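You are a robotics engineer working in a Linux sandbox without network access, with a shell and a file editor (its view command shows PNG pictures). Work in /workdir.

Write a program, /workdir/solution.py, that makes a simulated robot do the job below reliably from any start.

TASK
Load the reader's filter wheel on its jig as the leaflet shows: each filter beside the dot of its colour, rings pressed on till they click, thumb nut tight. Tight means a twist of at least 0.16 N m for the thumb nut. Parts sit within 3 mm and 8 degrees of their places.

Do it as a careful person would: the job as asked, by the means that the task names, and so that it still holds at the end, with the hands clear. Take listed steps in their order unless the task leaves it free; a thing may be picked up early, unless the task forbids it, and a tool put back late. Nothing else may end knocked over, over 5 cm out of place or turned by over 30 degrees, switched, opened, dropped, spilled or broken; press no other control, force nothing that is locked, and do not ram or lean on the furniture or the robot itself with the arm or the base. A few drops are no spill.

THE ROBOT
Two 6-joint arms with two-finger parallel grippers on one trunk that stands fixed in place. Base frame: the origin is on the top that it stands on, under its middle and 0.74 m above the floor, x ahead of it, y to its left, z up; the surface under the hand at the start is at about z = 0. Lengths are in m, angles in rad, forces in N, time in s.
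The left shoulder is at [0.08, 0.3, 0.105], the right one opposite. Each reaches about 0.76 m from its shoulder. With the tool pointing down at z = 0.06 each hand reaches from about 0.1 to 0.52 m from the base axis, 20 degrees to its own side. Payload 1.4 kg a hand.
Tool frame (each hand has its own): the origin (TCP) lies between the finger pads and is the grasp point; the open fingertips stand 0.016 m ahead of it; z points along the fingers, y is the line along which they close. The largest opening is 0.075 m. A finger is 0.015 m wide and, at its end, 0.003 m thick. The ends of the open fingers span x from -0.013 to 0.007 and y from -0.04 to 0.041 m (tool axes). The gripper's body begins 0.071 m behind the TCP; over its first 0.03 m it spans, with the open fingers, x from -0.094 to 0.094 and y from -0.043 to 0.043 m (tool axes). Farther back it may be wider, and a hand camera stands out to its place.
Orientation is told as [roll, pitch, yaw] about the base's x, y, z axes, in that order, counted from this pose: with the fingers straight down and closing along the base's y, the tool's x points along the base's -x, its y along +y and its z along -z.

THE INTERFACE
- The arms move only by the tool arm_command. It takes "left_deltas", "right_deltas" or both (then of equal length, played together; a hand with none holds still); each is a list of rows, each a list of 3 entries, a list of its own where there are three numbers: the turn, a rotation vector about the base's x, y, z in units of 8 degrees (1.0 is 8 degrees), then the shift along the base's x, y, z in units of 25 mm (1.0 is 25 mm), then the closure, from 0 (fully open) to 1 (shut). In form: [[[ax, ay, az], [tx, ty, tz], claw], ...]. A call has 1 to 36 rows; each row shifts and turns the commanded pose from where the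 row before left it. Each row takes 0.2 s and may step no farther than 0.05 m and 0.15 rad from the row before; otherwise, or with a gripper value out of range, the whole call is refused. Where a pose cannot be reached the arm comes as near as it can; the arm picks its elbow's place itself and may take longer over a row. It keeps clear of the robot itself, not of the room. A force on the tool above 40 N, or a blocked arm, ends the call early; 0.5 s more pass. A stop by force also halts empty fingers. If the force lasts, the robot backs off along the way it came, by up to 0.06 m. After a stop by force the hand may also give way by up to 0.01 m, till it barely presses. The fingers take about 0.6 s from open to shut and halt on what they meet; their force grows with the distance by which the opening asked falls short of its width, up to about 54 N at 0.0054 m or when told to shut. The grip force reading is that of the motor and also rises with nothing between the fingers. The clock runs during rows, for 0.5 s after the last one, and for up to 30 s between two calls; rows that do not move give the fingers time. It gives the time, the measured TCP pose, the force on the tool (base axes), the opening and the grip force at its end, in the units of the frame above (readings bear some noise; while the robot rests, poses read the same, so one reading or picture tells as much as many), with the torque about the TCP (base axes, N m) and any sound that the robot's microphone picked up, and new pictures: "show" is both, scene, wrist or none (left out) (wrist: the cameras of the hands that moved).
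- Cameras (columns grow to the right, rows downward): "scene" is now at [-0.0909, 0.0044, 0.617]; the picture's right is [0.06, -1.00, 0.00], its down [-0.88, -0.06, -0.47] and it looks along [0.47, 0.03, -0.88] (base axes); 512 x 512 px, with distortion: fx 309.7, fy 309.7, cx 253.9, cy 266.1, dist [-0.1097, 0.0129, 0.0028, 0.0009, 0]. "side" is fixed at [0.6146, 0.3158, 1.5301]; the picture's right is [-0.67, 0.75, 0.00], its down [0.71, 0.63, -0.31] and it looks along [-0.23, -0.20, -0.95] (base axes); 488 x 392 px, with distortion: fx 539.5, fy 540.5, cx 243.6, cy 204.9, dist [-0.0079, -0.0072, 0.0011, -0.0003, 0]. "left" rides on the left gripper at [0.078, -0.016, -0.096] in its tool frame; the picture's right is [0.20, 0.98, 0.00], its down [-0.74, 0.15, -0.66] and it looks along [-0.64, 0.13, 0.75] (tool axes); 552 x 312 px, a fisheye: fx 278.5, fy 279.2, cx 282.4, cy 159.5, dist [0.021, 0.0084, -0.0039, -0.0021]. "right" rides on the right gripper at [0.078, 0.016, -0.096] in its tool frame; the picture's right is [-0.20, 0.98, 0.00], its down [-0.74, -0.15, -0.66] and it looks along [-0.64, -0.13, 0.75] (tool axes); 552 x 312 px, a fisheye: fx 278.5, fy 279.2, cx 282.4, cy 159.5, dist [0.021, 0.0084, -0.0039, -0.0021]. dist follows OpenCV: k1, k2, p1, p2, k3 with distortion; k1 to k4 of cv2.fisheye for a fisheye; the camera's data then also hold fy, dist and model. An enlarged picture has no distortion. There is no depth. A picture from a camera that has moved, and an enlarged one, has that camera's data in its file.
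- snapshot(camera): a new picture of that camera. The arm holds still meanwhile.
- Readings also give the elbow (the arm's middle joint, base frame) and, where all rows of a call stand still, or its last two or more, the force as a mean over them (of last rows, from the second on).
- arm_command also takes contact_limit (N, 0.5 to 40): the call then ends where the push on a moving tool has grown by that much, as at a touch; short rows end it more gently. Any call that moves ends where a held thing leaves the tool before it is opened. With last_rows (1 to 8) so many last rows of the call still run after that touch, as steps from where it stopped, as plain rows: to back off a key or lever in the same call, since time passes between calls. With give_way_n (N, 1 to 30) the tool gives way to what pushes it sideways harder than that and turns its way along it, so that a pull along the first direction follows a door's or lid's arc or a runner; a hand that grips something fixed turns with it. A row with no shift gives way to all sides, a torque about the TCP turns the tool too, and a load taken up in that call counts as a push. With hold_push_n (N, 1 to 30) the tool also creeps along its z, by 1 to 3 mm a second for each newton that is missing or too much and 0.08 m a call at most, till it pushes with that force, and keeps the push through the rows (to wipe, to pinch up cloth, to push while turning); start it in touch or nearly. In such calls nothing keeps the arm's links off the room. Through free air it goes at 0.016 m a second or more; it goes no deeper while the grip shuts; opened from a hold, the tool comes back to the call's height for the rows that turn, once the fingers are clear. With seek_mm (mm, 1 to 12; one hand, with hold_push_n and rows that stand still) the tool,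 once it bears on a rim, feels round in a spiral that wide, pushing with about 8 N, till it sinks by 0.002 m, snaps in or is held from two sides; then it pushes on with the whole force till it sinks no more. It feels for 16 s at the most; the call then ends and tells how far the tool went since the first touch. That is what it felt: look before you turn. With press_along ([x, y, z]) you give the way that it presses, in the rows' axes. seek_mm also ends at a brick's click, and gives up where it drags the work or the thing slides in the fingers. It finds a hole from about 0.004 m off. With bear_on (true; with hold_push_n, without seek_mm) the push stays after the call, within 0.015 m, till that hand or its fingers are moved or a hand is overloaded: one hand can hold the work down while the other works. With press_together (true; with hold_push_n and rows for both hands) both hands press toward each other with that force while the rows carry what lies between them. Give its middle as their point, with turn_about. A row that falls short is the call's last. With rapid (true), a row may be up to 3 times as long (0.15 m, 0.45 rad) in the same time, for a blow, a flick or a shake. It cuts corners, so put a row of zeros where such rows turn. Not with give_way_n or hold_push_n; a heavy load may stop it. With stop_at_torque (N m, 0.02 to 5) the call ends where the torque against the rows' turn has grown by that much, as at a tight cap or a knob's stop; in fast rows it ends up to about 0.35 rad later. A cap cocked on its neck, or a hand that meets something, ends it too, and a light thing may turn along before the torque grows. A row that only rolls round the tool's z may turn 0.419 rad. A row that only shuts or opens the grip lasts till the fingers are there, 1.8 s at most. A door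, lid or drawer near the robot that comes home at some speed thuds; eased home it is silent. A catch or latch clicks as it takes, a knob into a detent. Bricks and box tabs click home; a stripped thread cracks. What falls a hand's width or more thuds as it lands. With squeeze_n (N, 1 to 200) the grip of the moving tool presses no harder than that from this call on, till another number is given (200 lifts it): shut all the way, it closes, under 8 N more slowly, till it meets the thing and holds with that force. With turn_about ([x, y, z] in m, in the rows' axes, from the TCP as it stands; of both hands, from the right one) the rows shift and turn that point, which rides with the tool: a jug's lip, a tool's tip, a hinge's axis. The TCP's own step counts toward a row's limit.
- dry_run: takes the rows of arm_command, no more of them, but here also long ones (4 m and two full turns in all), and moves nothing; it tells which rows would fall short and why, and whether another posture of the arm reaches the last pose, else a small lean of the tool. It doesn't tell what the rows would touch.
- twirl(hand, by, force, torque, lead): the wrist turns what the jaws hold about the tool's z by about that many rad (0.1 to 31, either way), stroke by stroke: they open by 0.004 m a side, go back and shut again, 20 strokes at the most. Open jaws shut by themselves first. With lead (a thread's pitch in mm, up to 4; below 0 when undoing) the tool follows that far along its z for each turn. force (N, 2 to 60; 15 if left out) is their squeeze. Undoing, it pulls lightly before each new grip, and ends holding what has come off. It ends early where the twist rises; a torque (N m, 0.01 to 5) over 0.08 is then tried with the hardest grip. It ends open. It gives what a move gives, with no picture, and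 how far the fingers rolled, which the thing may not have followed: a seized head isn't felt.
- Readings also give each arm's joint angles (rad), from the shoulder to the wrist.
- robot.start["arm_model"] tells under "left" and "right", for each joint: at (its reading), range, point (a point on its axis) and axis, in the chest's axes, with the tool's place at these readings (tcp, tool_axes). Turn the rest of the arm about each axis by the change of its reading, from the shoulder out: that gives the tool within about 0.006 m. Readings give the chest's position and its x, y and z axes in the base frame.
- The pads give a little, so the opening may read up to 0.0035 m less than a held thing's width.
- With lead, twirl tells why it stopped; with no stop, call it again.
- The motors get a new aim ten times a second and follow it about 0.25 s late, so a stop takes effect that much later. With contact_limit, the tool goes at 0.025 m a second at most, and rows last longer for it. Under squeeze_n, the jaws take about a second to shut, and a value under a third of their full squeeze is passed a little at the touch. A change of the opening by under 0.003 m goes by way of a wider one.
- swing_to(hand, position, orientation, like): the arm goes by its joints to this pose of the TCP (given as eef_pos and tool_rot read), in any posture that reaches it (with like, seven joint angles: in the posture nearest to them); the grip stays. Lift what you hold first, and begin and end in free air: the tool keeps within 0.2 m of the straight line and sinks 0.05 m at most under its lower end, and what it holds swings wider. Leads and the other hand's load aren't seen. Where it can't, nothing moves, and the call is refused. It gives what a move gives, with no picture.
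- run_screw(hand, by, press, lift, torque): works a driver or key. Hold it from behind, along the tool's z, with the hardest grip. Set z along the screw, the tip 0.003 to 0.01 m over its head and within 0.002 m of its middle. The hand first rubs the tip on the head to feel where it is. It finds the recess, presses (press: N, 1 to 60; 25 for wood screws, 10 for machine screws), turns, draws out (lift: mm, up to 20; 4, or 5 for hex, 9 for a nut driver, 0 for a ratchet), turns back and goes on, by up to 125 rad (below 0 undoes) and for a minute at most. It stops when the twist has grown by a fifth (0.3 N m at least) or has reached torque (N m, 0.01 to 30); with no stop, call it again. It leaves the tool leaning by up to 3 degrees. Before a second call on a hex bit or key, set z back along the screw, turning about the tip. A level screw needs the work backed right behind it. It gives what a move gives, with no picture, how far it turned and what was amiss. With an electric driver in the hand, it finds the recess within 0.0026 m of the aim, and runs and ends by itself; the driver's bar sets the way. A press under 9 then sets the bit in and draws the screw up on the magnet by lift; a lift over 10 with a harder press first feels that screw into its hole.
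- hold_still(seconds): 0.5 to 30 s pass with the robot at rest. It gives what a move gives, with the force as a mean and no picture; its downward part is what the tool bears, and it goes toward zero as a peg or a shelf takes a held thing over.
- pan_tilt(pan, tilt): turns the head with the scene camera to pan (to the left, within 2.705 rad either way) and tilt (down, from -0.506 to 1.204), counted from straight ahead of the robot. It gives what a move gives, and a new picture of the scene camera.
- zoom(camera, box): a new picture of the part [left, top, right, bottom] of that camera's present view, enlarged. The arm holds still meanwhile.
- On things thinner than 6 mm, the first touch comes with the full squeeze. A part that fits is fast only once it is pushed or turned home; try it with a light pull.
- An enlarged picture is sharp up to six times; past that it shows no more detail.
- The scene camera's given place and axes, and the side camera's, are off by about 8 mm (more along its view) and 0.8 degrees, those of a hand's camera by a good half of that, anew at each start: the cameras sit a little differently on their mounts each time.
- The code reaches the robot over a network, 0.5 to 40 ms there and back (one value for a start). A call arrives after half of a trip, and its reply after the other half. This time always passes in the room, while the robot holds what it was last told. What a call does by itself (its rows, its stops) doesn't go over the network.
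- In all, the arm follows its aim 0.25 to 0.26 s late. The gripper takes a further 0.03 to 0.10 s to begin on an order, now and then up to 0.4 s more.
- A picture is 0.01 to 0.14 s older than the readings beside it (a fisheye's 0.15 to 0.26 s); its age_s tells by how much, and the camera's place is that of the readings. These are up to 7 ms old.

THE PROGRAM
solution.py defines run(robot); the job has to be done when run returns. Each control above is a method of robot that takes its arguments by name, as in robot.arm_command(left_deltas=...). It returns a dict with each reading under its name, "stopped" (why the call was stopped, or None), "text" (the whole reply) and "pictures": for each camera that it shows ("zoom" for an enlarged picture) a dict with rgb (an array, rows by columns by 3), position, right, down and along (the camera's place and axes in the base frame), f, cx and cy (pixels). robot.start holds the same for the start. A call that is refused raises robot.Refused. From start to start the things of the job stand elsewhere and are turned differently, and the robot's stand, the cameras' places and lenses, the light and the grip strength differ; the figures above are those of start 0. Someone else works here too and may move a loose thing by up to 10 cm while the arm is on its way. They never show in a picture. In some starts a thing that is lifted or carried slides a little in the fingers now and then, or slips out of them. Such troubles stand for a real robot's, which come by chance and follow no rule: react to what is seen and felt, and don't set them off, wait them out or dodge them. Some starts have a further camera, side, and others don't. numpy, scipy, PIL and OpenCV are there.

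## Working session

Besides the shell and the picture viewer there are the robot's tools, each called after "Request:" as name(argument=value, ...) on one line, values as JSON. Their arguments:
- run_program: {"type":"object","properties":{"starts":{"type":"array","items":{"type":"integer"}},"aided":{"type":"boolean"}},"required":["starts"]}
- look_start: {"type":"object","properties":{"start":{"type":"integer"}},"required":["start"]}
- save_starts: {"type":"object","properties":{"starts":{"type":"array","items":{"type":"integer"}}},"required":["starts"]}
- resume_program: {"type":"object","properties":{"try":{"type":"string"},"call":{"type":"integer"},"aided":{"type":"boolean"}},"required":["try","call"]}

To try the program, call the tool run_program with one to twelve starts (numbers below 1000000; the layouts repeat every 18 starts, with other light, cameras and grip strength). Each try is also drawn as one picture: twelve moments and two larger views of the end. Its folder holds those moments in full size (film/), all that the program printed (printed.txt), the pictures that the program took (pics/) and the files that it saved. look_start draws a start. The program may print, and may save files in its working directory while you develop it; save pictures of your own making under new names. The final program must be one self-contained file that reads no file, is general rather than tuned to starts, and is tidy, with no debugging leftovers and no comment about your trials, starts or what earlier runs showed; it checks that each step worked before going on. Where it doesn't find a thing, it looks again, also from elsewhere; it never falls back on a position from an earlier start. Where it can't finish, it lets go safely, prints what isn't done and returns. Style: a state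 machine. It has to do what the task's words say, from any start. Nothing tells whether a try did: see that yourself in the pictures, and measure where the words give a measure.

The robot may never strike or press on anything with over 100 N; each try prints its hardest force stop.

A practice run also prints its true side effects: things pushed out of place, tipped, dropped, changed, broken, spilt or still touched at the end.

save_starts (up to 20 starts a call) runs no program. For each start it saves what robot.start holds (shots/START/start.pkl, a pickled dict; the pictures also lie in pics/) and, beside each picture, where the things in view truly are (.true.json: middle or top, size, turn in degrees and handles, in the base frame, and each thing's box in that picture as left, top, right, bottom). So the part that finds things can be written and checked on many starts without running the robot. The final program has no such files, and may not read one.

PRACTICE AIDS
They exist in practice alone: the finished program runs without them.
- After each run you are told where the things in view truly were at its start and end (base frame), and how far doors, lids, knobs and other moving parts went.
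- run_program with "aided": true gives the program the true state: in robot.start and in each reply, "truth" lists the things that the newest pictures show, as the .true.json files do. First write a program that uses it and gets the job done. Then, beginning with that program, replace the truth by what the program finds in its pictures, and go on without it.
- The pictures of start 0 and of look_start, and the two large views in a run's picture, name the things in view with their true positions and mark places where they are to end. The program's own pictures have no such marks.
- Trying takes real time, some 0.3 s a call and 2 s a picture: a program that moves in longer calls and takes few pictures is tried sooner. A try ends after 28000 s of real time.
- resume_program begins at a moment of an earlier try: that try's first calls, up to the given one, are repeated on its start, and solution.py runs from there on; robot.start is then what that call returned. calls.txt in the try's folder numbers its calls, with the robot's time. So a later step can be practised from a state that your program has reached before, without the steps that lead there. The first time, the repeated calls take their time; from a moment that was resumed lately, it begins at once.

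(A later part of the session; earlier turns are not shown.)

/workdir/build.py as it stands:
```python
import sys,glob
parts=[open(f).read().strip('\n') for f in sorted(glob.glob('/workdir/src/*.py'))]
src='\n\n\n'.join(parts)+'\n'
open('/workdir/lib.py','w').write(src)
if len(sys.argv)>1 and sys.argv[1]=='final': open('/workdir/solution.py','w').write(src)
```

```bash
cd /workdir && cat hooks.py dev.py drop.py sv.py ed.py st.py lg.py pic.py; cat solution.py
```

```text
"""development only: logging, overlays, replay"""
import pickle, numpy as np, cv2, os, time
import lib
from lib import *
np.set_printoptions(suppress=True,linewidth=220,precision=2)
LOG=open('log.txt','a') if os.path.basename(os.getcwd())!='workdir' else None
def log(*a):
    print(*a,file=LOG,flush=True)
class Rec:
    def __init__(s,robot):
        s.r=robot; s.start=robot.start; s.Refused=robot.Refused; s.n=0; s.f=open('calls.pkl','wb'); s.dump('start',{},robot.start)
    def dump(s,n,k,r):
        r=dict(r); r['pictures']={c:{**p,'rgb':cv2.imencode('.png',p['rgb'],[cv2.IMWRITE_PNG_COMPRESSION,1])[1]} for c,p in r.get('pictures',{}).items()}
        pickle.dump((n,k,r),s.f); s.f.flush()
    def __getattr__(s,n):
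        if n.startswith('__'): raise AttributeError(n)
        f=getattr(s.r,n)
        def g(**k):
            r=f(**k); s.n+=1; s.dump(n,k,r); Rec.count=s.n
            return r
        return g
    def __reduce__(s): return (int,())
Rec.count=0
def calls(run):
    out=[]; f=open(run+'/calls.pkl','rb')
    while True:
        try: n,k,r=pickle.load(f)
        except EOFError: return out
        out.append((n,k,r))
def decode(r):
    r=dict(r); r['pictures']={c:{**p,'rgb':cv2.imdecode(p['rgb'],1)} for c,p in r['pictures'].items()}; return r
class Done(Exception): pass
class Replay:
    class Refused(Exception): pass
    def __init__(s,run): s.c=calls(run); s.start=decode(s.c[0][2]); s.n=0
    def __getattr__(s,n):
        if n.startswith('__'): raise AttributeError(n)
        def g(**k):
            s.n+=1; Rec.count=s.n
            if s.n>=len(s.c) or s.c[s.n][0]!=n: raise Done(f'call {s.n} {n}')
            return decode(s.c[s.n][2])
        return g
    def __reduce__(s): return (int,())
OUT='ov'; DRAW=True; _last=[None,None,None]
def overlay(view,m,frame,tag):
    if not DRAW: return
    os.makedirs(OUT,exist_ok=True)
    if _last[0] is not view: _last[:]=view,np.clip(view.image[:,:,::-1]*1.25,0,255).astype(np.uint8).copy(),0
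    im=_last[1]; px,n,_=m.outline(frame)
    if len(px):
        o,c=view.edges_across(px,n,2)
        for (u,v),g in zip(px,(abs(o)<1)&(c>2.5)): cv2.circle(im,(int(u*16),int(v*16)),14,(0,255,0) if g else (0,0,255),-1,cv2.LINE_AA,4)
    _last[2]+=1; cv2.putText(im,tag,(4,16*_last[2]),0,.5,(0,255,255),1,cv2.LINE_AA)
    cv2.imwrite(f'{OUT}/{Rec.count:04d}.jpg',im,[cv2.IMWRITE_JPEG_QUALITY,92])
NAMES={id(k.shape):k.name for k in (JIG,WHEEL,FILTER,RING,COVER,NUT)}
_best=Matcher.best
def best(s):
    m=_best(s); nm=NAMES.get(id(s.shape),'fingers')
    if m is None: log(f'  [{Rec.count}] match {nm} none'); return m
    d=difference(m.pose,s.guess)
    log(f'  [{Rec.count}] match {nm} share {m.share:.2f} n {m.count} at',m.pose[:3,3]*1e3,'d',d[:3]/DEG,d[3:]*1e3,'rest',m.rest[3:]*1e3)
    overlay(s.view,s,m.pose,f'{Rec.count} {nm} {m.share:.2f}')
    return m
Matcher.best=best
KINDS={k.name:k for k in (JIG,WHEEL,FILTER,RING,COVER,NUT)}
def save(obj,path):
    class P(pickle.Pickler):
        def persistent_id(s,o):
            if isinstance(o,Kind): return o.name
            if isinstance(o,(Rec,Replay)): return 'robot'
            if isinstance(o,np.ndarray) and o.dtype==np.uint8 and o.ndim==3: return 'img%d,%d'%o.shape[:2]
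    P(open(path,'wb')).dump(obj)
def restore(path,robot):
    class U(pickle.Unpickler):
        def persistent_load(s,i):
            if i.startswith('img'): return np.zeros((*map(int,i[3:].split(',')),3),np.uint8)
            return robot if i=='robot' else KINDS[i]
    return U(open(path,'rb')).load()
_send=Arm.send
def send(s,rows,**k):
    r=_send(s,rows,**k)
    extra={a:b for a,b in r.items() if 'joints allow' not in a and not a.startswith(('left_','right_')) and a not in ('time_s','text','pictures','stopped','chest position','chest axes','head pan, tilt','truth','stops so far')}
    log(f'[{Rec.count}] t={r["time_s"]} {s.side} rows {len(rows)}',k,'at',s.place()*1e3,'yaw %.0f lean %.1f'%(hand_yaw(s.pose())/DEG,180-lean_of(s.pose())/DEG),'open %.1f'%(s.opening*1e3),'lag %.1f %.1f'%(norm(difference(s.reading,s.command)[3:])*1e3,norm(difference(s.reading,s.command)[:3])/DEG),'F',s.force,'M',r[s.side+'_ft_torque'],r['stopped'] or '',extra or '')
    return r
Arm.send=send
import lib as _lib
SAVE_STATES=('choose',)
def _wrap(name):
    f=getattr(Job,name)
    def g(s):
        if name in SAVE_STATES and not isinstance(s.robot,Replay): save(s,f'ck{Rec.count}.pkl')
        t0=time.process_time(); log(f'=== [{Rec.count}] {name.upper()}',s.step.name if s.step and name not in('choose','search') else '')
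        r=f(s)
        if name=='choose' and r is State.APPROACH:
            p=s.plan; log('PLAN',s.step.name,'<-',s.part.name,s.part.place()*1e3,p.arm.side,'cost %.2f tilt %.0f pick %.0f put %.0f'%(p.cost,p.tilt/DEG,p.pick_yaw/DEG,p.put_yaw/DEG),'' if p.halt is None else ('HALT',p.halt[:3,3]*1e3,yaw_of(p.halt)/DEG),'cpu %.1f'%(time.process_time()-t0))
        if name in('survey','search'):
            for t in s.bench.things:
                if t.parent is None: log('FOUND',t.name,t.place()*1e3,round(yaw_of(t.pose())/DEG,1))
            if name=='survey' and s.bench.clutter: cv2.imwrite('clutter.png',((s.bench.clutter.distances<0)*255).astype(np.uint8))
        if name=='read_dots': log('DOTS',[x.colour for x in s.steps if x.kind is FILTER])
        if name in('align','insert','release','start_nut','turn_nut'): log('  OFFSET',s.offset()*1e3)
        log('   ->',r.name)
        return r
    setattr(Job,name,g)
for _s in State:
    if _s is not State.END: _wrap(_s.name.lower())
_inspect=Job.inspect
def inspect(s):
    r=_inspect(s); log('  OFF',r,s.offset()*1e3,'lean %.1f'%(lean_of(s.part.pose())/DEG),'held',s.part.local()[:3,3]*1e3); return r
Job.inspect=inspect
def resume(robot,run,n,state='CHOOSE'):
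    log("RESUMED",n); robot=Rec(robot); robot.n=Rec.count=n; job=restore(f'/workdir/runs/{run}/ck{n}.pkl',robot); job.run(State[state]); return job
MEAS=[]
_learn=Bench.learn
def learn(s,body,view,match,slack,only_news=False):
    arm=view.camera.parent
    if isinstance(body,Thing) and isinstance(arm,Arm) and not isinstance(body.parent,Arm):
        MEAS.append(dict(n=Rec.count,side=arm.side,joints=arm.joints,reading=arm.reading,name=body.name,loose=body.parent is None,rel=inv(view.pose)@nudged(match.pose,match.rest),
                    noise=match.noise.copy(),at=match.pose,mount=view.camera.local(),opening=arm.opening))
    return _learn(s,body,view,match,slack,only_news)
Bench.learn=learn
import sys
sys.path.insert(0,'/workdir')
from hooks import *
def run(robot):
    job=Job(Rec(robot))
    try: job.run()
    finally: save(job,'job.pkl'); pickle.dump(MEAS,open('meas.pkl','wb'))
"""development: making strays"""
from hooks import *
def fetch(job,part,tilt=None):
    pl=job.planner; best=None
    for arm in job.bench.arms:
        c=pl.grips(arm,part,part.place())+(1.2*abs(TILTS) if tilt is None else 3*abs(TILTS-tilt*DEG)); i,j=np.unravel_index(c.argmin(),c.shape)
        if best is None or c.min()<best.cost: best=Plan(c.min(),arm,TILTS[j],YAWS[i],YAWS[i])
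    job.plan,job.part=best,part; job.step=next(s for s in job.waiting if s.kind is part.kind)
    assert job.approach() is State.GRIP; job.grip(); return best
def drop(job,place,tilt,twist=0):
    arm=job.arm; az=arm.chain.azimuth(np.array(place))+twist*DEG
    R=tool_rotation(az,tilt*DEG); goal=pose(place,R); job.travel(arm,goal,snug=False)
    arm.set_opening(0.06); job.bench.forget(job.part); job.travel(arm,raised(arm.pose(),.03),snug=False)
"""views of a logged run, with the belief of its end"""
from hooks import *
import hooks; hooks.DRAW=False
def load(run,off=0,ck='job.pkl'):
    run='runs/'+run.replace('_','_start'); c=calls(run); job=restore(f'{run}/{ck}',None); b=job.bench
    def view(n):
        name,k,r=c[n-off]; r=decode(r); cam=k['camera']
        if cam=='scene':
            b.head.lens=r['pictures']['zoom']
            m=n-off
            while m>0 and c[m][0]!='pan_tilt': m-=1
            b.head.lens=decode(c[m][2])['pictures']['scene']
            return View(r['pictures']['zoom'],b.head.camera)
        arm=b.arms[cam=='right']; m=n-off
        while cam+'_eef_pos' not in c[m][2]: m-=1
        arm.reading=None; arm.take(c[m][2]); v=View(r['pictures']['zoom'],arm.camera)
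        for corners in finger_pieces(arm.opening): v.cover(apply(arm.pose(),corners))
        return v
    return job,view
def draw(view,shape,frame,size=520,tag=''):
    im=np.clip(view.image[:,:,::-1]*1.3,0,255).astype(np.uint8); px,n,_=Matcher(view,shape,frame,None).outline(frame); o,c=view.edges_across(px,n,2)
    mid=px.mean(0); half=max(np.abs(px-mid).max()*1.3,40); s=size/2/half
    im=cv2.warpAffine(im,np.float32([[s,0,size/2-s*mid[0]],[0,s,size/2-s*mid[1]]]),(size,size),flags=cv2.INTER_CUBIC)
    for p,g in zip((px-mid)*s+size/2,(abs(o)<1)&(c>2.5)): cv2.circle(im,tuple((p*16).astype(int)),24,(0,255,0) if g else (0,0,255),-1,cv2.LINE_AA,4)
    cv2.putText(im,tag,(4,18),0,.6,(0,255,255),2); return im
def sheet(ims,cols=3):
    ims=ims+[ims[0]*0]*(-len(ims)%cols); cv2.imwrite('tmp/a.png',np.vstack([np.hstack(ims[i:i+cols]) for i in range(0,len(ims),cols)]))
def sub(f,a,b):
    f='/workdir/src/'+f; s=open(f).read(); assert s.count(a)==1,(f,a,s.count(a)); open(f,'w').write(s.replace(a,b))
def between(f,a,b,new):
    f='/workdir/src/'+f; s=open(f).read(); i=s.index(a); j=s.index(b,i) if b else len(s); open(f,'w').write(s[:i]+new+s[j:])
"""summary of the states of runs"""
import sys,re
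for run in sys.argv[1:]:
    L=open(run+'/log.txt').read().split('\n'); out=[]; line=''
    for l in L:
        m=re.match(r'=== \[(\d+)\] (\w+)',l)
        if m:
            if m[2]=='CHOOSE': out.append(line); line=f'[{m[1]}]'
            else: line+=' '+m[2].lower()
        elif l.startswith('PLAN'): line+=' '+re.sub(r'\s+',' ',l[5:])+' :'
        elif l.startswith('DOTS'): line+=l[4:]
    out.append(line)
    print(run)
    for l in out:
        l=re.sub(r'( turn_nut)+',lambda m:' turn_nut x%d'%(len(m[0])//9),l).replace(' approach grip carry align insert press release',' ok').replace(' approach grip carry align insert release',' ok')
        print('  ',l)
"""the log of a run between two call numbers, shortened"""
import sys,re
run,a,b=sys.argv[1],int(sys.argv[2]),int(sys.argv[3]); n=0
if not run.startswith('runs'): run='runs/'+run.replace('_','_start')
for l in open(run+'/log.txt'):
    m=re.search(r'\[(\d+)\]',l)
    if m: n=int(m[1])
    if a<=n<=b and not l.startswith(('   ->','FOUND')):
        l=re.sub(r'\s+',' ',l.strip()).replace('[ ','[').replace(' ]',']')
        l=re.sub(r' rest \[.*','',l); l=re.sub(r"\{'stopped in.*",'',l).replace(' {} ',' ').replace('; the commanded pose is now the measured one','')
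        l=re.sub(r'(\.\d)\d+',r'\1',l) if 'share' not in l else re.sub(r'(share \d\.\d\d.*? at )(.*)',lambda m:m[1]+re.sub(r'(\.\d)\d+',r'\1',m[2]),l)
        print(l[:260])
"""montage of the pictures of some calls of a run"""
from hooks import *
import sys
run='runs/'+sys.argv[1].replace('_','_start'); c=calls(run); size=int(sys.argv[2]); ims=[]
import re
first=int(re.search(r'\[(\d+)\]',open(run+'/log.txt').read())[1]); off=0
if 'RESUMED' in open(run+'/log.txt').read(200): off=int(re.search(r'RESUMED (\d+)',open(run+'/log.txt').read(200))[1])
if os.environ.get('OFF'): off=int(os.environ['OFF'])
for n in map(int,sys.argv[3:]):
    p=list(decode(c[n-off][2])['pictures'].values())[0]; im=p['rgb'][:,:,::-1]; s=size/max(im.shape[:2]); im=cv2.resize(im,None,fx=s,fy=s,interpolation=cv2.INTER_AREA)
    o=np.zeros((size,size,3),np.uint8); o[:im.shape[0],:im.shape[1]]=im[:size,:size]; cv2.putText(o,str(n),(4,20),0,.7,(0,255,255),2); ims.append(o)
cols=max(1,min(len(ims),1560//size)); ims+=[ims[0]*0]*(-len(ims)%cols)
cv2.imwrite('tmp/a.png',np.vstack([np.hstack(ims[i:i+cols]) for i in range(0,len(ims),cols)]))
import sys
sys.path.insert(0,'/workdir')
from drop import *
def run(robot):
    n=211; log("RESUMED",n); robot=Rec(robot); robot.n=Rec.count=n; job=restore('/workdir/runs/033_start6/ck210.pkl',robot); b=job.bench
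    L,R=b.arms; b.head.face(np.array([.25,-.05,0]))
    for p in ((.26,-.12,0),(.18,0.02,0),(.4,.05,0.02),(.38,.316,0)):
        b.gaze(np.array(p),.12); print(Rec.count)
    for arm,p,yaws in ((L,(.418,.069,.032),(-100,-30,50)),(L,(.38,.316,.009),(0,)),(R,(.204,.034,.009),(60,)),(R,(.152,-.005,.015),(10,70,140)),(R,(.181,-.117,.008),(50,)),(R,(.246,-.118,.008),(50,)),(R,(.342,-.14,.008),(40,))):
        job.make_way(arm); arm.closure=.2
        for yaw in yaws:
            p=np.array(p); job.travel(arm,backed(pose(p,tool_rotation(yaw*DEG,15*DEG)),.06),snug=False); b.look(arm,p,.04); print(Rec.count,end=' ')
    save(job,'job.pkl')
```

```bash
cd /workdir && cp solution.py old/exp035.py && python3 build.py final && python3 -c "import solution"
```

```text
(no output)
```

Request:
run_program(starts=[8])

```text
start 8: the program ran to its end; ended at 813 s after 387 calls; force stops 0; side effects: none; picture: runs/036_start8/film.png
truly, at the start (base frame, m): filter wheel middle [0.189, 0.027, 0.013], turned 148.0 degrees; purple filter middle [0.307, -0.344, 0.009], turned 55.0 degrees; blue filter middle [0.234, -0.119, 0.009], turned 80.0 degrees; green filter middle [0.382, -0.524, 0.009], turned 45.0 degrees; yellow filter middle [0.208, -0.424, 0.009], turned -80.0 degrees; orange filter middle [0.174, -0.223, 0.009], turned -128.0 degrees; red filter middle [0.232, -0.262, 0.009], turned -9.0 degrees; dust cover middle [0.527, 0.21, 0.009], turned 170.0 degrees; retaining ring middle [0.266, -0.189, 0.008], turned -54.0 degrees; retaining ring middle [0.388, -0.271, 0.008], turned -107.0 degrees; retaining ring middle [0.346, -0.416, 0.008], turned 45.0 degrees; retaining ring middle [0.465, -0.262, 0.008], turned -35.0 degrees; retaining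 ring middle [0.489, -0.438, 0.008], turned -56.0 degrees; retaining ring middle [0.545, -0.508, 0.008], turned -16.0 degrees; thumb nut middle [0.485, -0.097, 0.012], turned -78.0 degrees; wheel leaflet middle [0.628, -0.132, 0.133], turned -89.0 degrees
truly, at the end (base frame, m): filter wheel middle [0.387, -0.13, 0.027], turned -90.0 degrees; purple filter middle [0.387, -0.181, 0.026], turned 85.0 degrees; blue filter middle [0.432, -0.155, 0.026], turned 50.0 degrees; green filter middle [0.431, -0.103, 0.026], turned 135.0 degrees; yellow filter middle [0.386, -0.078, 0.026], turned 0.0 degrees; orange filter middle [0.341, -0.104, 0.026], turned -88.0 degrees; red filter middle [0.342, -0.156, 0.026], turned 21.0 degrees; dust cover middle [0.388, -0.13, 0.049], turned 131.0 degrees; retaining ring middle [0.342, -0.156, 0.03], turned -64.0 degrees; retaining ring middle [0.387, -0.078, 0.03], turned -77.0 degrees; retaining ring middle [0.387, -0.182, 0.03], turned 75.0 degrees; retaining ring middle [0.432, -0.155, 0.03], turned -25.0 degrees; retaining ring middle [0.342, -0.104, 0.03], turned 15.0 degrees; retaining ring middle [0.432, -0.103, 0.03], turned 34.0 degrees; thumb nut middle [0.387, -0.13, 0.069], turned -62.0 degrees; red sample tube middle [0.268, -0.623, 0.065], turned -90.0 degrees
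The filter wheel is loaded.
```

```bash
cd /workdir && cp solution.py old/final036.py && cp dev.py solution.py
```

```text
(no output)
```

Request:
run_program(starts=[9,11,12,13,14,15,16,1,2])

```text
start 9: the program ran to its end; ended at 962 s after 422 calls; force stops 0; side effects: none; picture: runs/037_start9/film.png
truly, at the start (base frame, m): filter wheel middle [0.242, 0.241, 0.013], turned -141.0 degrees; purple filter middle [0.283, -0.117, 0.009], turned 31.0 degrees; blue filter middle [0.159, -0.135, 0.009], turned -165.0 degrees; green filter middle [0.326, -0.37, 0.009], turned 8.0 degrees; yellow filter middle [0.167, -0.201, 0.009], turned 31.0 degrees; orange filter middle [0.127, -0.086, 0.009], turned -80.0 degrees; red filter middle [0.284, -0.185, 0.009], turned 56.0 degrees; dust cover middle [0.464, 0.329, 0.009], turned -78.0 degrees; retaining ring middle [0.382, -0.092, 0.008], turned 17.0 degrees; retaining ring middle [0.373, -0.191, 0.008], turned 95.0 degrees; retaining ring middle [0.289, -0.261, 0.008], turned -60.0 degrees; retaining ring middle [0.437, -0.192, 0.008], turned -99.0 degrees; retaining ring middle [0.543, -0.256, 0.008], turned 91.0 degrees; retaining ring middle [0.562, -0.383, 0.008], turned -18.0 degrees; thumb nut middle [0.393, 0.141, 0.012], turned 104.0 degrees; red sample tube middle [0.268, -0.431, 0.065], turned -90.0 degrees
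truly, at the end (base frame, m): filter wheel middle [0.387, 0.02, 0.027], turned -90.0 degrees; purple filter middle [0.388, -0.032, 0.026], turned 21.0 degrees; blue filter middle [0.432, -0.006, 0.026], turned -124.0 degrees; yellow filter middle [0.387, 0.072, 0.026], turned 71.0 degrees; orange filter middle [0.342, 0.045, 0.026], turned -30.0 degrees; red filter middle [0.343, -0.006, 0.026], turned 76.0 degrees; dust cover middle [0.387, 0.019, 0.049], turned -118.0 degrees; retaining ring middle [0.387, -0.032, 0.03], turned -33.0 degrees; retaining ring middle [0.342, 0.046, 0.03], turned 125.0 degrees; retaining ring middle [0.342, -0.006, 0.03], turned -21.0 degrees; retaining ring middle [0.432, -0.006, 0.03], turned -101.0 degrees; retaining ring middle [0.432, 0.046, 0.03], turned 151.0 degrees; retaining ring middle [0.387, 0.072, 0.03], turned 42.0 degrees; thumb nut middle [0.387, 0.02, 0.069], turned 111.0 degrees; tube block middle [0.267, -0.495, 0.025], turned -90.0 degrees; rotor bucket middle [0.252, -0.905, 0.045], turned -90.0 degrees
The filter wheel is loaded.

start 11: the program ran to its end; ended at 970 s after 455 calls; force stops 0; side effects: none; picture: runs/037_start11/film.png
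truly, at the start (base frame, m): filter wheel middle [0.13, 0.627, 0.013], turned -60.0 degrees; purple filter middle [0.187, 0.354, 0.009], turned -66.0 degrees; blue filter middle [0.198, 0.446, 0.009], turned -58.0 degrees; green filter middle [0.308, 0.161, 0.009], turned -103.0 degrees; yellow filter middle [0.21, 0.123, 0.009], turned 76.0 degrees; orange filter middle [0.234, 0.263, 0.009], turned 7.0 degrees; red filter middle [0.249, 0.312, 0.009], turned -90.0 degrees; dust cover middle [0.425, 0.76, 0.009], turned -94.0 degrees; retaining ring middle [0.348, 0.334, 0.008], turned -70.0 degrees; retaining ring middle [0.418, 0.262, 0.008], turned -32.0 degrees; retaining ring middle [0.297, 0.086, 0.008], turned -40.0 degrees; retaining ring middle [0.421, 0.351, 0.008], turned 90.0 degrees; retaining ring middle [0.544, 0.186, 0.008], turned 31.0 degrees; retaining ring middle [0.295, 0.257, 0.008], turned 14.0 degrees; thumb nut middle [0.382, 0.585, 0.012], turned 159.0 degrees; rotor leaflet middle [0.571, -0.29, 0.133], turned -90.0 degrees
truly, at the end (base frame, m): filter wheel middle [0.337, 0.47, 0.027], turned -91.0 degrees; purple filter middle [0.337, 0.418, 0.026], turned -96.0 degrees; blue filter middle [0.382, 0.443, 0.026], turned -88.0 degrees; green filter middle [0.382, 0.495, 0.026], turned -63.0 degrees; yellow filter middle [0.338, 0.521, 0.026], turned 126.0 degrees; orange filter middle [0.293, 0.496, 0.026], turned 57.0 degrees; red filter middle [0.292, 0.444, 0.026], turned -60.0 degrees; dust cover middle [0.338, 0.47, 0.049], turned -114.0 degrees; retaining ring middle [0.293, 0.496, 0.03], turned -26.0 degrees; retaining ring middle [0.338, 0.522, 0.03], turned 8.0 degrees; retaining ring middle [0.383, 0.495, 0.03],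 turned 130.0 degrees; retaining ring middle [0.382, 0.443, 0.03], turned 99.0 degrees; retaining ring middle [0.337, 0.418, 0.03], turned 101.0 degrees; retaining ring middle [0.292, 0.444, 0.03], turned 64.0 degrees; thumb nut middle [0.337, 0.47, 0.069], turned 136.0 degrees; rotor bucket middle [0.202, -0.455, 0.045], turned -90.0 degrees
The filter wheel is loaded.

start 12: the program ran to its end; ended at 1553 s after 842 calls; force stops 0; side effects: none; picture: runs/037_start12/film.png
truly, at the start (base frame, m): filter wheel middle [0.323, 0.224, 0.013], turned 178.0 degrees; purple filter middle [0.425, -0.259, 0.009], turned -110.0 degrees; blue filter middle [0.266, -0.019, 0.009], turned 44.0 degrees; green filter middle [0.336, -0.353, 0.009], turned -29.0 degrees; yellow filter middle [0.176, -0.313, 0.009], turned -40.0 degrees; orange filter middle [0.266, -0.212, 0.009], turned -174.0 degrees; red filter middle [0.202, 0.055, 0.009], turned 40.0 degrees; dust cover middle [0.596, 0.338, 0.009], turned -92.0 degrees; retaining ring middle [0.334, -0.115, 0.008], turned 127.0 degrees; retaining ring middle [0.404, -0.184, 0.008], turned -77.0 degrees; retaining ring middle [0.369, -0.273, 0.008], turned -174.0 degrees; retaining ring middle [0.452, -0.095, 0.008], turned 102.0 degrees; retaining ring middle [0.468, -0.199, 0.008], turned -78.0 degrees; retaining ring middle [0.554, -0.272, 0.008], turned -25.0 degrees; thumb nut middle [0.465, 0.204, 0.012], turned 31.0 degrees; red sample tube middle [0.268, -0.431, 0.065], turned -90.0 degrees
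truly, at the end (base frame, m): filter wheel middle [0.387, 0.02, 0.027], turned -90.0 degrees; purple filter middle [0.387, -0.032, 0.026], turned -90.0 degrees; blue filter middle [0.432, -0.007, 0.026], turned 63.0 degrees; green filter middle [0.432, 0.046, 0.026], turned 21.0 degrees; yellow filter middle [0.386, 0.071, 0.028], turned 74.0 degrees; orange filter middle [0.342, 0.046, 0.026], turned -144.0 degrees; red filter middle [0.342, -0.006, 0.026], turned 50.0 degrees; dust cover middle [0.596, 0.338, 0.009], turned -92.0 degrees; retaining ring middle [0.342, 0.046, 0.03], turned 150.0 degrees; retaining ring middle [0.342, -0.006, 0.03], turned -47.0 degrees; retaining ring middle [0.432, -0.006, 0.03], turned -155.0 degrees; retaining ring middle [0.338, 0.183, 0.008], turned 152.0 degrees; retaining ring middle [0.468, -0.199, 0.008], turned -78.0 degrees; retaining ring middle [0.554, -0.272, 0.008], turned -25.0 degrees; thumb nut middle [0.465, 0.204, 0.012], turned 31.0 degrees; blue sample tube middle [0.268, -0.557, 0.065], turned -90.0 degrees
Not done: ring at pocket 2, ring at pocket 4, ring at pocket 5, cover, nut

start 13: the program ran to its end; ended at 872 s after 411 calls; force stops 0; side effects: none; picture: runs/037_start13/film.png
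truly, at the start (base frame, m): filter wheel middle [0.22, 0.075, 0.013], turned -63.0 degrees; purple filter middle [0.336, -0.272, 0.009], turned -140.0 degrees; blue filter middle [0.219, -0.115, 0.009], turned 157.0 degrees; green filter middle [0.225, -0.372, 0.009], turned -103.0 degrees; yellow filter middle [0.268, -0.323, 0.009], turned -48.0 degrees; orange filter middle [0.191, -0.181, 0.009], turned -130.0 degrees; red filter middle [0.286, -0.16, 0.009], turned 4.0 degrees; dust cover middle [0.475, 0.209, 0.009], turned -76.0 degrees; retaining ring middle [0.394, -0.246, 0.008], turned -102.0 degrees; retaining ring middle [0.402, -0.326, 0.008], turned -99.0 degrees; retaining ring middle [0.328, -0.427, 0.008], turned 25.0 degrees; retaining ring middle [0.472, -0.217, 0.008], turned -96.0 degrees; retaining ring middle [0.473, -0.29, 0.008], turned 136.0 degrees; retaining ring middle [0.516, -0.356, 0.008], turned -76.0 degrees; thumb nut middle [0.47, 0.034, 0.012], turned 91.0 degrees; red sample tube middle [0.268, -0.531, 0.065], turned -90.0 degrees
truly, at the end (base frame, m): filter wheel middle [0.387, -0.08, 0.027], turned -90.0 degrees; purple filter middle [0.387, -0.131, 0.026], turned -121.0 degrees; blue filter middle [0.432, -0.106, 0.026], turned 136.0 degrees; green filter middle [0.432, -0.054, 0.026], turned -69.0 degrees; yellow filter middle [0.388, -0.028, 0.026], turned 1.0 degrees; orange filter middle [0.342, -0.053, 0.026], turned -119.0 degrees; red filter middle [0.342, -0.105, 0.026], turned 4.0 degrees; dust cover middle [0.387, -0.08, 0.049], turned -116.0 degrees; retaining ring middle [0.342, -0.106, 0.03], turned -72.0 degrees; retaining ring middle [0.387, -0.132, 0.03], turned -89.0 degrees; retaining ring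 middle [0.342, -0.054, 0.03], turned 105.0 degrees; retaining ring middle [0.387, -0.028, 0.03], turned -67.0 degrees; retaining ring middle [0.432, -0.106, 0.03], turned 166.0 degrees; retaining ring middle [0.432, -0.054, 0.03], turned -16.0 degrees; thumb nut middle [0.387, -0.08, 0.069], turned 98.0 degrees; tube block middle [0.267, -0.595, 0.025], turned -90.0 degrees
The filter wheel is loaded.

start 14: the program ran to its end; ended at 904 s after 405 calls; force stops 0; side effects: none; picture: runs/037_start14/film.png
truly, at the start (base frame, m): filter wheel middle [0.254, 0.232, 0.013], turned 39.0 degrees; purple filter middle [0.249, -0.174, 0.009], turned -115.0 degrees; blue filter middle [0.159, -0.184, 0.009], turned -105.0 degrees; green filter middle [0.306, -0.249, 0.009], turned 155.0 degrees; yellow filter middle [0.231, -0.338, 0.009], turned 115.0 degrees; orange filter middle [0.122, -0.113, 0.009], turned 150.0 degrees; red filter middle [0.292, -0.006, 0.009], turned 44.0 degrees; dust cover middle [0.453, 0.273, 0.009], turned -93.0 degrees; retaining ring middle [0.295, -0.103, 0.008], turned -33.0 degrees; retaining ring middle [0.396, -0.252, 0.008], turned 89.0 degrees; retaining ring middle [0.343, -0.345, 0.008], turned 0.0 degrees; retaining ring middle [0.368, -0.159, 0.008], turned -84.0 degrees; retaining ring middle [0.468, -0.182, 0.008], turned 73.0 degrees; retaining ring middle [0.53, -0.363, 0.008], turned -47.0 degrees; thumb nut middle [0.433, 0.148, 0.012], turned 136.0 degrees; red sample tube middle [0.268, -0.431, 0.065], turned -90.0 degrees
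truly, at the end (base frame, m): filter wheel middle [0.387, 0.02, 0.027], turned -91.0 degrees; purple filter middle [0.386, -0.032, 0.026], turned -116.0 degrees; blue filter middle [0.431, -0.006, 0.026], turned -74.0 degrees; green filter middle [0.432, 0.045, 0.026], turned -175.0 degrees; yellow filter middle [0.387, 0.072, 0.026], turned 96.0 degrees; orange filter middle [0.342, 0.046, 0.026], turned -160.0 degrees; red filter middle [0.341, -0.006, 0.026], turned 73.0 degrees; dust cover middle [0.387, 0.02, 0.049], turned -133.0 degrees; retaining ring middle [0.341, -0.006, 0.03], turned -23.0 degrees; retaining ring middle [0.387, 0.072, 0.03], turned 128.0 degrees; retaining ring middle [0.342, 0.046, 0.03], turned 60.0 degrees; retaining ring middle [0.432, 0.045, 0.03], turned -84.0 degrees; retaining ring middle [0.386, -0.032, 0.03], turned 63.0 degrees; retaining ring middle [0.431, -0.007, 0.03], turned -16.0 degrees; thumb nut middle [0.387, 0.02, 0.069], turned 133.0 degrees; rotor bucket middle [0.252, -0.905, 0.045], turned -90.0 degrees
The filter wheel is loaded.

start 15: the program ran to its end; ended at 869 s after 399 calls; force stops 0; side effects: none; picture: runs/037_start15/film.png
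truly, at the start (base frame, m): filter wheel middle [0.163, 0.111, 0.013], turned 82.0 degrees; purple filter middle [0.276, -0.212, 0.009], turned 178.0 degrees; blue filter middle [0.222, -0.046, 0.009], turned 177.0 degrees; green filter middle [0.344, -0.292, 0.009], turned -49.0 degrees; yellow filter middle [0.16, -0.366, 0.009], turned -79.0 degrees; orange filter middle [0.107, -0.189, 0.009], turned -7.0 degrees; red filter middle [0.225, -0.178, 0.009], turned -50.0 degrees; dust cover middle [0.444, 0.22, 0.009], turned -72.0 degrees; retaining ring middle [0.375, -0.222, 0.008], turned -100.0 degrees; retaining ring middle [0.474, -0.197, 0.008], turned -30.0 degrees; retaining ring middle [0.283, -0.403, 0.008], turned 68.0 degrees; retaining ring middle [0.463, -0.268, 0.008], turned 14.0 degrees; retaining ring middle [0.561, -0.364, 0.008], turned -25.0 degrees; retaining ring middle [0.383, -0.377, 0.008], turned -58.0 degrees; thumb nut middle [0.484, 0.042, 0.012], turned -16.0 degrees; red sample tube middle [0.268, -0.531, 0.065], turned -90.0 degrees
truly, at the end (base frame, m): filter wheel middle [0.387, -0.08, 0.027], turned -90.0 degrees; purple filter middle [0.387, -0.131, 0.026], turned -172.0 degrees; blue filter middle [0.431, -0.106, 0.026], turned 147.0 degrees; green filter middle [0.431, -0.053, 0.026], turned -20.0 degrees; yellow filter middle [0.386, -0.028, 0.026], turned 41.0 degrees; orange filter middle [0.341, -0.054, 0.026], turned 3.0 degrees; red filter middle [0.341, -0.106, 0.026], turned -60.0 degrees; dust cover middle [0.386, -0.08, 0.049], turned -116.0 degrees; retaining ring middle [0.342, -0.054, 0.03], turned -60.0 degrees; retaining ring middle [0.387, -0.028, 0.03], turned 10.0 degrees; retaining ring middle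 [0.387, -0.132, 0.03], turned 108.0 degrees; retaining ring middle [0.432, -0.106, 0.03], turned 44.0 degrees; retaining ring middle [0.432, -0.054, 0.03], turned 14.0 degrees; retaining ring middle [0.342, -0.106, 0.03], turned -8.0 degrees; thumb nut middle [0.387, -0.08, 0.069], turned -9.0 degrees; blue sample tube middle [0.268, -0.657, 0.065], turned -90.0 degrees
The filter wheel is loaded.

start 16: the program ran to its end; ended at 919 s after 423 calls; force stops 0; side effects: none; picture: runs/037_start16/film.png
truly, at the start (base frame, m): filter wheel middle [0.165, 0.14, 0.013], turned -123.0 degrees; purple filter middle [0.212, -0.123, 0.009], turned 21.0 degrees; blue filter middle [0.194, -0.042, 0.009], turned -143.0 degrees; green filter middle [0.302, -0.198, 0.009], turned 35.0 degrees; yellow filter middle [0.313, -0.281, 0.009], turned -4.0 degrees; orange filter middle [0.159, -0.15, 0.009], turned 12.0 degrees; red filter middle [0.285, -0.119, 0.009], turned -85.0 degrees; dust cover middle [0.531, 0.343, 0.009], turned -160.0 degrees; retaining ring middle [0.357, -0.114, 0.008], turned 51.0 degrees; retaining ring middle [0.376, -0.196, 0.008], turned 72.0 degrees; retaining ring middle [0.459, -0.26, 0.008], turned 81.0 degrees; retaining ring middle [0.428, -0.105, 0.008], turned -96.0 degrees; retaining ring middle [0.48, -0.191, 0.008], turned 4.0 degrees; retaining ring middle [0.383, -0.37, 0.008], turned 153.0 degrees; thumb nut middle [0.452, 0.186, 0.012], turned -60.0 degrees; red sample tube middle [0.268, -0.431, 0.065], turned -90.0 degrees
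truly, at the end (base frame, m): filter wheel middle [0.387, 0.02, 0.027], turned -90.0 degrees; purple filter middle [0.387, -0.031, 0.026], turned 12.0 degrees; blue filter middle [0.432, -0.006, 0.026], turned -163.0 degrees; green filter middle [0.432, 0.046, 0.026], turned 56.0 degrees; yellow filter middle [0.386, 0.072, 0.026], turned 46.0 degrees; orange filter middle [0.342, 0.047, 0.026], turned 53.0 degrees; red filter middle [0.341, -0.006, 0.026], turned -75.0 degrees; dust cover middle [0.386, 0.02, 0.049], turned 150.0 degrees; retaining ring middle [0.342, -0.006, 0.03], turned 71.0 degrees; retaining ring middle [0.342, 0.046, 0.03], turned 102.0 degrees; retaining ring middle [0.387, 0.072, 0.03], turned 121.0 degrees; retaining ring middle [0.387, -0.032, 0.03], turned -115.0 degrees; retaining ring middle [0.432, -0.006, 0.03], turned 14.0 degrees; retaining ring middle [0.432, 0.046, 0.03], turned -87.0 degrees; thumb nut middle [0.387, 0.02, 0.069], turned -73.0 degrees; blue sample tube middle [0.268, -0.557, 0.065], turned -90.0 degrees
The filter wheel is loaded.

start 1: the program ran to its end; ended at 882 s after 406 calls; force stops 0; side effects: none; picture: runs/037_start1/film.png
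truly, at the start (base frame, m): filter wheel middle [0.176, 0.142, 0.013], turned -55.0 degrees; purple filter middle [0.316, -0.239, 0.009], turned -112.0 degrees; blue filter middle [0.28, -0.133, 0.009], turned 58.0 degrees; green filter middle [0.468, -0.243, 0.009], turned -4.0 degrees; yellow filter middle [0.237, -0.3, 0.009], turned 43.0 degrees; orange filter middle [0.337, -0.295, 0.009], turned 162.0 degrees; red filter middle [0.337, -0.147, 0.009], turned -169.0 degrees; dust cover middle [0.373, 0.325, 0.009], turned -83.0 degrees; retaining ring middle [0.438, -0.093, 0.008], turned -37.0 degrees; retaining ring middle [0.393, -0.213, 0.008], turned -81.0 degrees; retaining ring middle [0.409, -0.281, 0.008], turned -93.0 degrees; retaining ring middle [0.458, -0.17, 0.008], turned 11.0 degrees; retaining ring middle [0.593, -0.242, 0.008], turned 79.0 degrees; retaining ring middle [0.475, -0.306, 0.008], turned 40.0 degrees; thumb nut middle [0.328, 0.122, 0.012], turned -58.0 degrees; red sample tube middle [0.268, -0.431, 0.065], turned -90.0 degrees
truly, at the end (base frame, m): filter wheel middle [0.387, 0.02, 0.027], turned -90.0 degrees; purple filter middle [0.386, -0.031, 0.026], turned -83.0 degrees; blue filter middle [0.431, -0.006, 0.026], turned 79.0 degrees; green filter middle [0.432, 0.046, 0.026], turned 25.0 degrees; yellow filter middle [0.387, 0.072, 0.026], turned 112.0 degrees; orange filter middle [0.342, 0.046, 0.026], turned -148.0 degrees; red filter middle [0.341, -0.005, 0.026], turned -149.0 degrees; dust cover middle [0.386, 0.02, 0.049], turned -123.0 degrees; retaining ring middle [0.387, 0.072, 0.03], turned -37.0 degrees; retaining ring middle [0.386, -0.032, 0.03], turned -81.0 degrees; retaining ring middle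 [0.432, -0.006, 0.03], turned -74.0 degrees; retaining ring middle [0.342, 0.046, 0.03], turned 41.0 degrees; retaining ring middle [0.432, 0.046, 0.03], turned 88.0 degrees; retaining ring middle [0.342, -0.006, 0.03], turned 90.0 degrees; thumb nut middle [0.387, 0.02, 0.069], turned -51.0 degrees; blue sample tube middle [0.268, -0.557, 0.065], turned -90.0 degrees
The filter wheel is loaded.

start 2: the program ran to its end; ended at 993 s after 447 calls; force stops 0; side effects: none; picture: runs/037_start2/film.png
truly, at the start (base frame, m): filter wheel middle [0.227, 0.161, 0.013], turned 76.0 degrees; purple filter middle [0.302, -0.154, 0.009], turned -29.0 degrees; blue filter middle [0.225, 0.037, 0.009], turned -126.0 degrees; green filter middle [0.324, -0.314, 0.009], turned -68.0 degrees; yellow filter middle [0.224, -0.308, 0.009], turned -148.0 degrees; orange filter middle [0.139, -0.118, 0.009], turned 96.0 degrees; red filter middle [0.276, -0.093, 0.009], turned 175.0 degrees; dust cover middle [0.403, 0.338, 0.009], turned -90.0 degrees; retaining ring middle [0.376, -0.09, 0.008], turned -101.0 degrees; retaining ring middle [0.398, -0.198, 0.008], turned -109.0 degrees; retaining ring middle [0.312, -0.24, 0.008], turned 32.0 degrees; retaining ring middle [0.438, -0.123, 0.008], turned -83.0 degrees; retaining ring middle [0.511, -0.24, 0.008], turned -6.0 degrees; retaining ring middle [0.478, -0.361, 0.008], turned -76.0 degrees; thumb nut middle [0.362, 0.186, 0.012], turned -166.0 degrees; red sample tube middle [0.268, -0.431, 0.065], turned -90.0 degrees
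truly, at the end (base frame, m): filter wheel middle [0.387, 0.02, 0.027], turned -90.0 degrees; purple filter middle [0.386, -0.033, 0.026], turned -19.0 degrees; blue filter middle [0.431, -0.006, 0.026], turned -107.0 degrees; green filter middle [0.431, 0.046, 0.026], turned -28.0 degrees; yellow filter middle [0.386, 0.071, 0.026], turned -68.0 degrees; orange filter middle [0.341, 0.046, 0.026], turned 133.0 degrees; red filter middle [0.341, -0.007, 0.026], turned -174.0 degrees; dust cover middle [0.387, 0.02, 0.049], turned -140.0 degrees; retaining ring middle [0.432, 0.046, 0.03], turned -91.0 degrees; retaining ring middle [0.342, 0.046, 0.03], turned -79.0 degrees; retaining ring middle [0.342, -0.006, 0.03], turned 72.0 degrees; retaining ring middle [0.387, -0.032, 0.03], turned -92.0 degrees; retaining ring middle [0.387, 0.072, 0.03], turned 34.0 degrees; retaining ring middle [0.432, -0.006, 0.03], turned -56.0 degrees; thumb nut middle [0.387, 0.02, 0.069], turned -179.0 degrees; tube block middle [0.267, -0.495, 0.025], turned -90.0 degrees
The filter wheel is loaded.
```

```bash
cd /workdir && python3 st.py runs/037_start* | grep -v ": ok$" | cut -c1-260
```

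```text
runs/037_start1
    survey
   [54] read_dots ['red', 'purple', 'blue', 'green', 'yellow', 'orange']
   [313] nut <- nut [330.15 120.92 -0. ] left cost 1.29 tilt 24 pick -30 put 20 cpu 1.8 : approach grip carry align start_nut turn_nut x13 finish
runs/037_start11
    survey
   [74] read_dots ['red', 'purple', 'blue', 'green', 'yellow', 'orange']
   [146] green filter at pocket 4 <- green filter [310.85 161.68 0.01] left cost 0.82 tilt 4 pick -30 put 30 cpu 5.1 : approach recover search
   [352] nut <- nut [387.06 587.66 0. ] left cost 0.80 tilt 8 pick 40 put 60 cpu 1.0 : approach grip carry align start_nut carry align start_nut turn_nut x13 finish
runs/037_start12
    survey
   [54] read_dots ['red', 'purple', 'blue', 'green', 'yellow', 'orange']
   [158] yellow filter at pocket 5 <- yellow filter [ 176.04 -314.76 -0.01] right cost 2.52 tilt 16 pick -30 put 50 cpu 1.7 : approach grip recover search
   [174] yellow filter at pocket 5 <- yellow filter [ 176.33 -314.99 -0.01] right cost 2.48 tilt -26 pick 60 put 160 cpu 1.8 : approach grip carry align insert align insert release
   [271] ring at pocket 5 <- ring [452.68 -98.69 -0.01] right cost 1.06 tilt 20 pick 50 put 50 cpu 4.9 : approach grip carry align insert press align insert press align insert press set_down
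   [330] ring at pocket 5 <- ring [240.25 -40.37 0. ] left cost 0.85 tilt 8 pick -60 put -10 cpu 4.9 : approach grip carry align insert press align insert press align insert press set_down
   [388] ring at pocket 5 <- ring [339.13 180.81 0. ] left cost 0.85 tilt 8 pick -20 put -10 cpu 5.0 : approach grip carry align insert press align insert press align insert press set_down
   [445] ring at pocket 5 <- ring [339.98 179.54 0. ] left cost 0.85 tilt 8 pick -20 put -10 cpu 3.2 : approach grip carry align insert press align insert press align insert press set_down
   [501] ring at pocket 5 <- ring [338.99 180.97 0. ] left cost 0.85 tilt 8 pick -20 put -10 cpu 3.2 : approach grip carry align insert press align insert press align insert press set_down
   [558] ring at pocket 5 <- ring [339.53 179.34 0. ] left cost 0.85 tilt 8 pick -20 put -10 cpu 3.2 : approach grip carry align insert press align insert press align insert press set_down
   [613] ring at pocket 5 <- ring [339.42 179.69 0. ] left cost 0.85 tilt 8 pick -20 put -10 cpu 3.7 : approach grip carry align insert press align insert press align insert press set_down
   [670] ring at pocket 5 <- ring [339.01 179.26 0. ] left cost 0.86 tilt 8 pick -20 put -10 cpu 5.8 : approach grip carry align insert press align insert press align insert press set_down
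   [726] ring at pocket 5 <- ring [337.98 179.51 0. ] left cost 0.86 tilt 8 pick -20 put -10 cpu 3.4 : approach grip carry align insert press align insert press align insert press set_down
   [781] ring at pocket 5 <- ring [338.26 180.64 0. ] left cost 0.85 tilt 8 pick -20 put -10 cpu 3.7 : approach grip carry align insert press align insert press align insert press set_down
   [838] finish
runs/037_start13
    survey
   [56] read_dots ['red', 'purple', 'blue', 'green', 'yellow', 'orange']
   [145] green filter at pocket 4 <- green filter [ 226.15 -374.54 0. ] right cost 0.84 tilt 12 pick -40 put 30 cpu 1.4 : approach recover search
   [316] nut <- nut [471.41 33.2 -0.01] right cost 1.17 tilt 20 pick 40 put 90 cpu 1.7 : approach grip carry align start_nut turn_nut x13 finish
runs/037_start14
    survey
   [58] read_dots ['red', 'purple', 'blue', 'green', 'yellow', 'orange']
   [317] nut <- nut [434.24 147.35 -0.02] left cost 1.29 tilt 24 pick -20 put 20 cpu 1.7 : approach grip carry align start_nut turn_nut x13 finish
runs/037_start15
    survey
   [54] read_dots ['red', 'purple', 'blue', 'green', 'yellow', 'orange']
   [305] nut <- nut [485.41 41.55 -0.01] right cost 1.26 tilt 24 pick 40 put 90 cpu 1.6 : approach grip carry align start_nut turn_nut x13 finish
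runs/037_start16
    survey
   [52] read_dots ['red', 'purple', 'blue', 'green', 'yellow', 'orange']
   [324] nut <- nut [455.05 186.54 -0.01] left cost 1.47 tilt 20 pick -20 put 10 cpu 1.9 : approach grip carry align start_nut turn_nut x14 finish
runs/037_start2
    survey
   [60] read_dots ['red', 'purple', 'blue', 'green', 'yellow', 'orange']
   [83] orange filter at pocket 6 <- orange filter [ 140.9 -119.82 -0.01] left cost 0.70 tilt 8 pick -80 put -40 cpu 9.1 : approach recover search
   [293] ring at pocket 4 <- ring [378.51 -92.41 -0. ] left cost 1.25 tilt 20 pick -80 put -50 cpu 1.4 : approach recover search
   [350] nut <- nut [365.17 184.02 -0.02] left cost 1.49 tilt 20 pick -20 put 10 cpu 1.7 : approach grip carry align start_nut turn_nut x14 finish
runs/037_start9
    survey
   [55] read_dots ['red', 'purple', 'blue', 'green', 'yellow', 'orange']
   [240] ring at pocket 3 <- ring [ 439.89 -193.66 0.01] right cost 0.95 tilt 16 pick 20 put 20 cpu 4.8 : approach recover search
   [333] nut <- nut [394.15 140.31 -0.01] left cost 1.45 tilt 24 pick -30 put 20 cpu 1.9 : approach grip carry align start_nut turn_nut x13 finish
```

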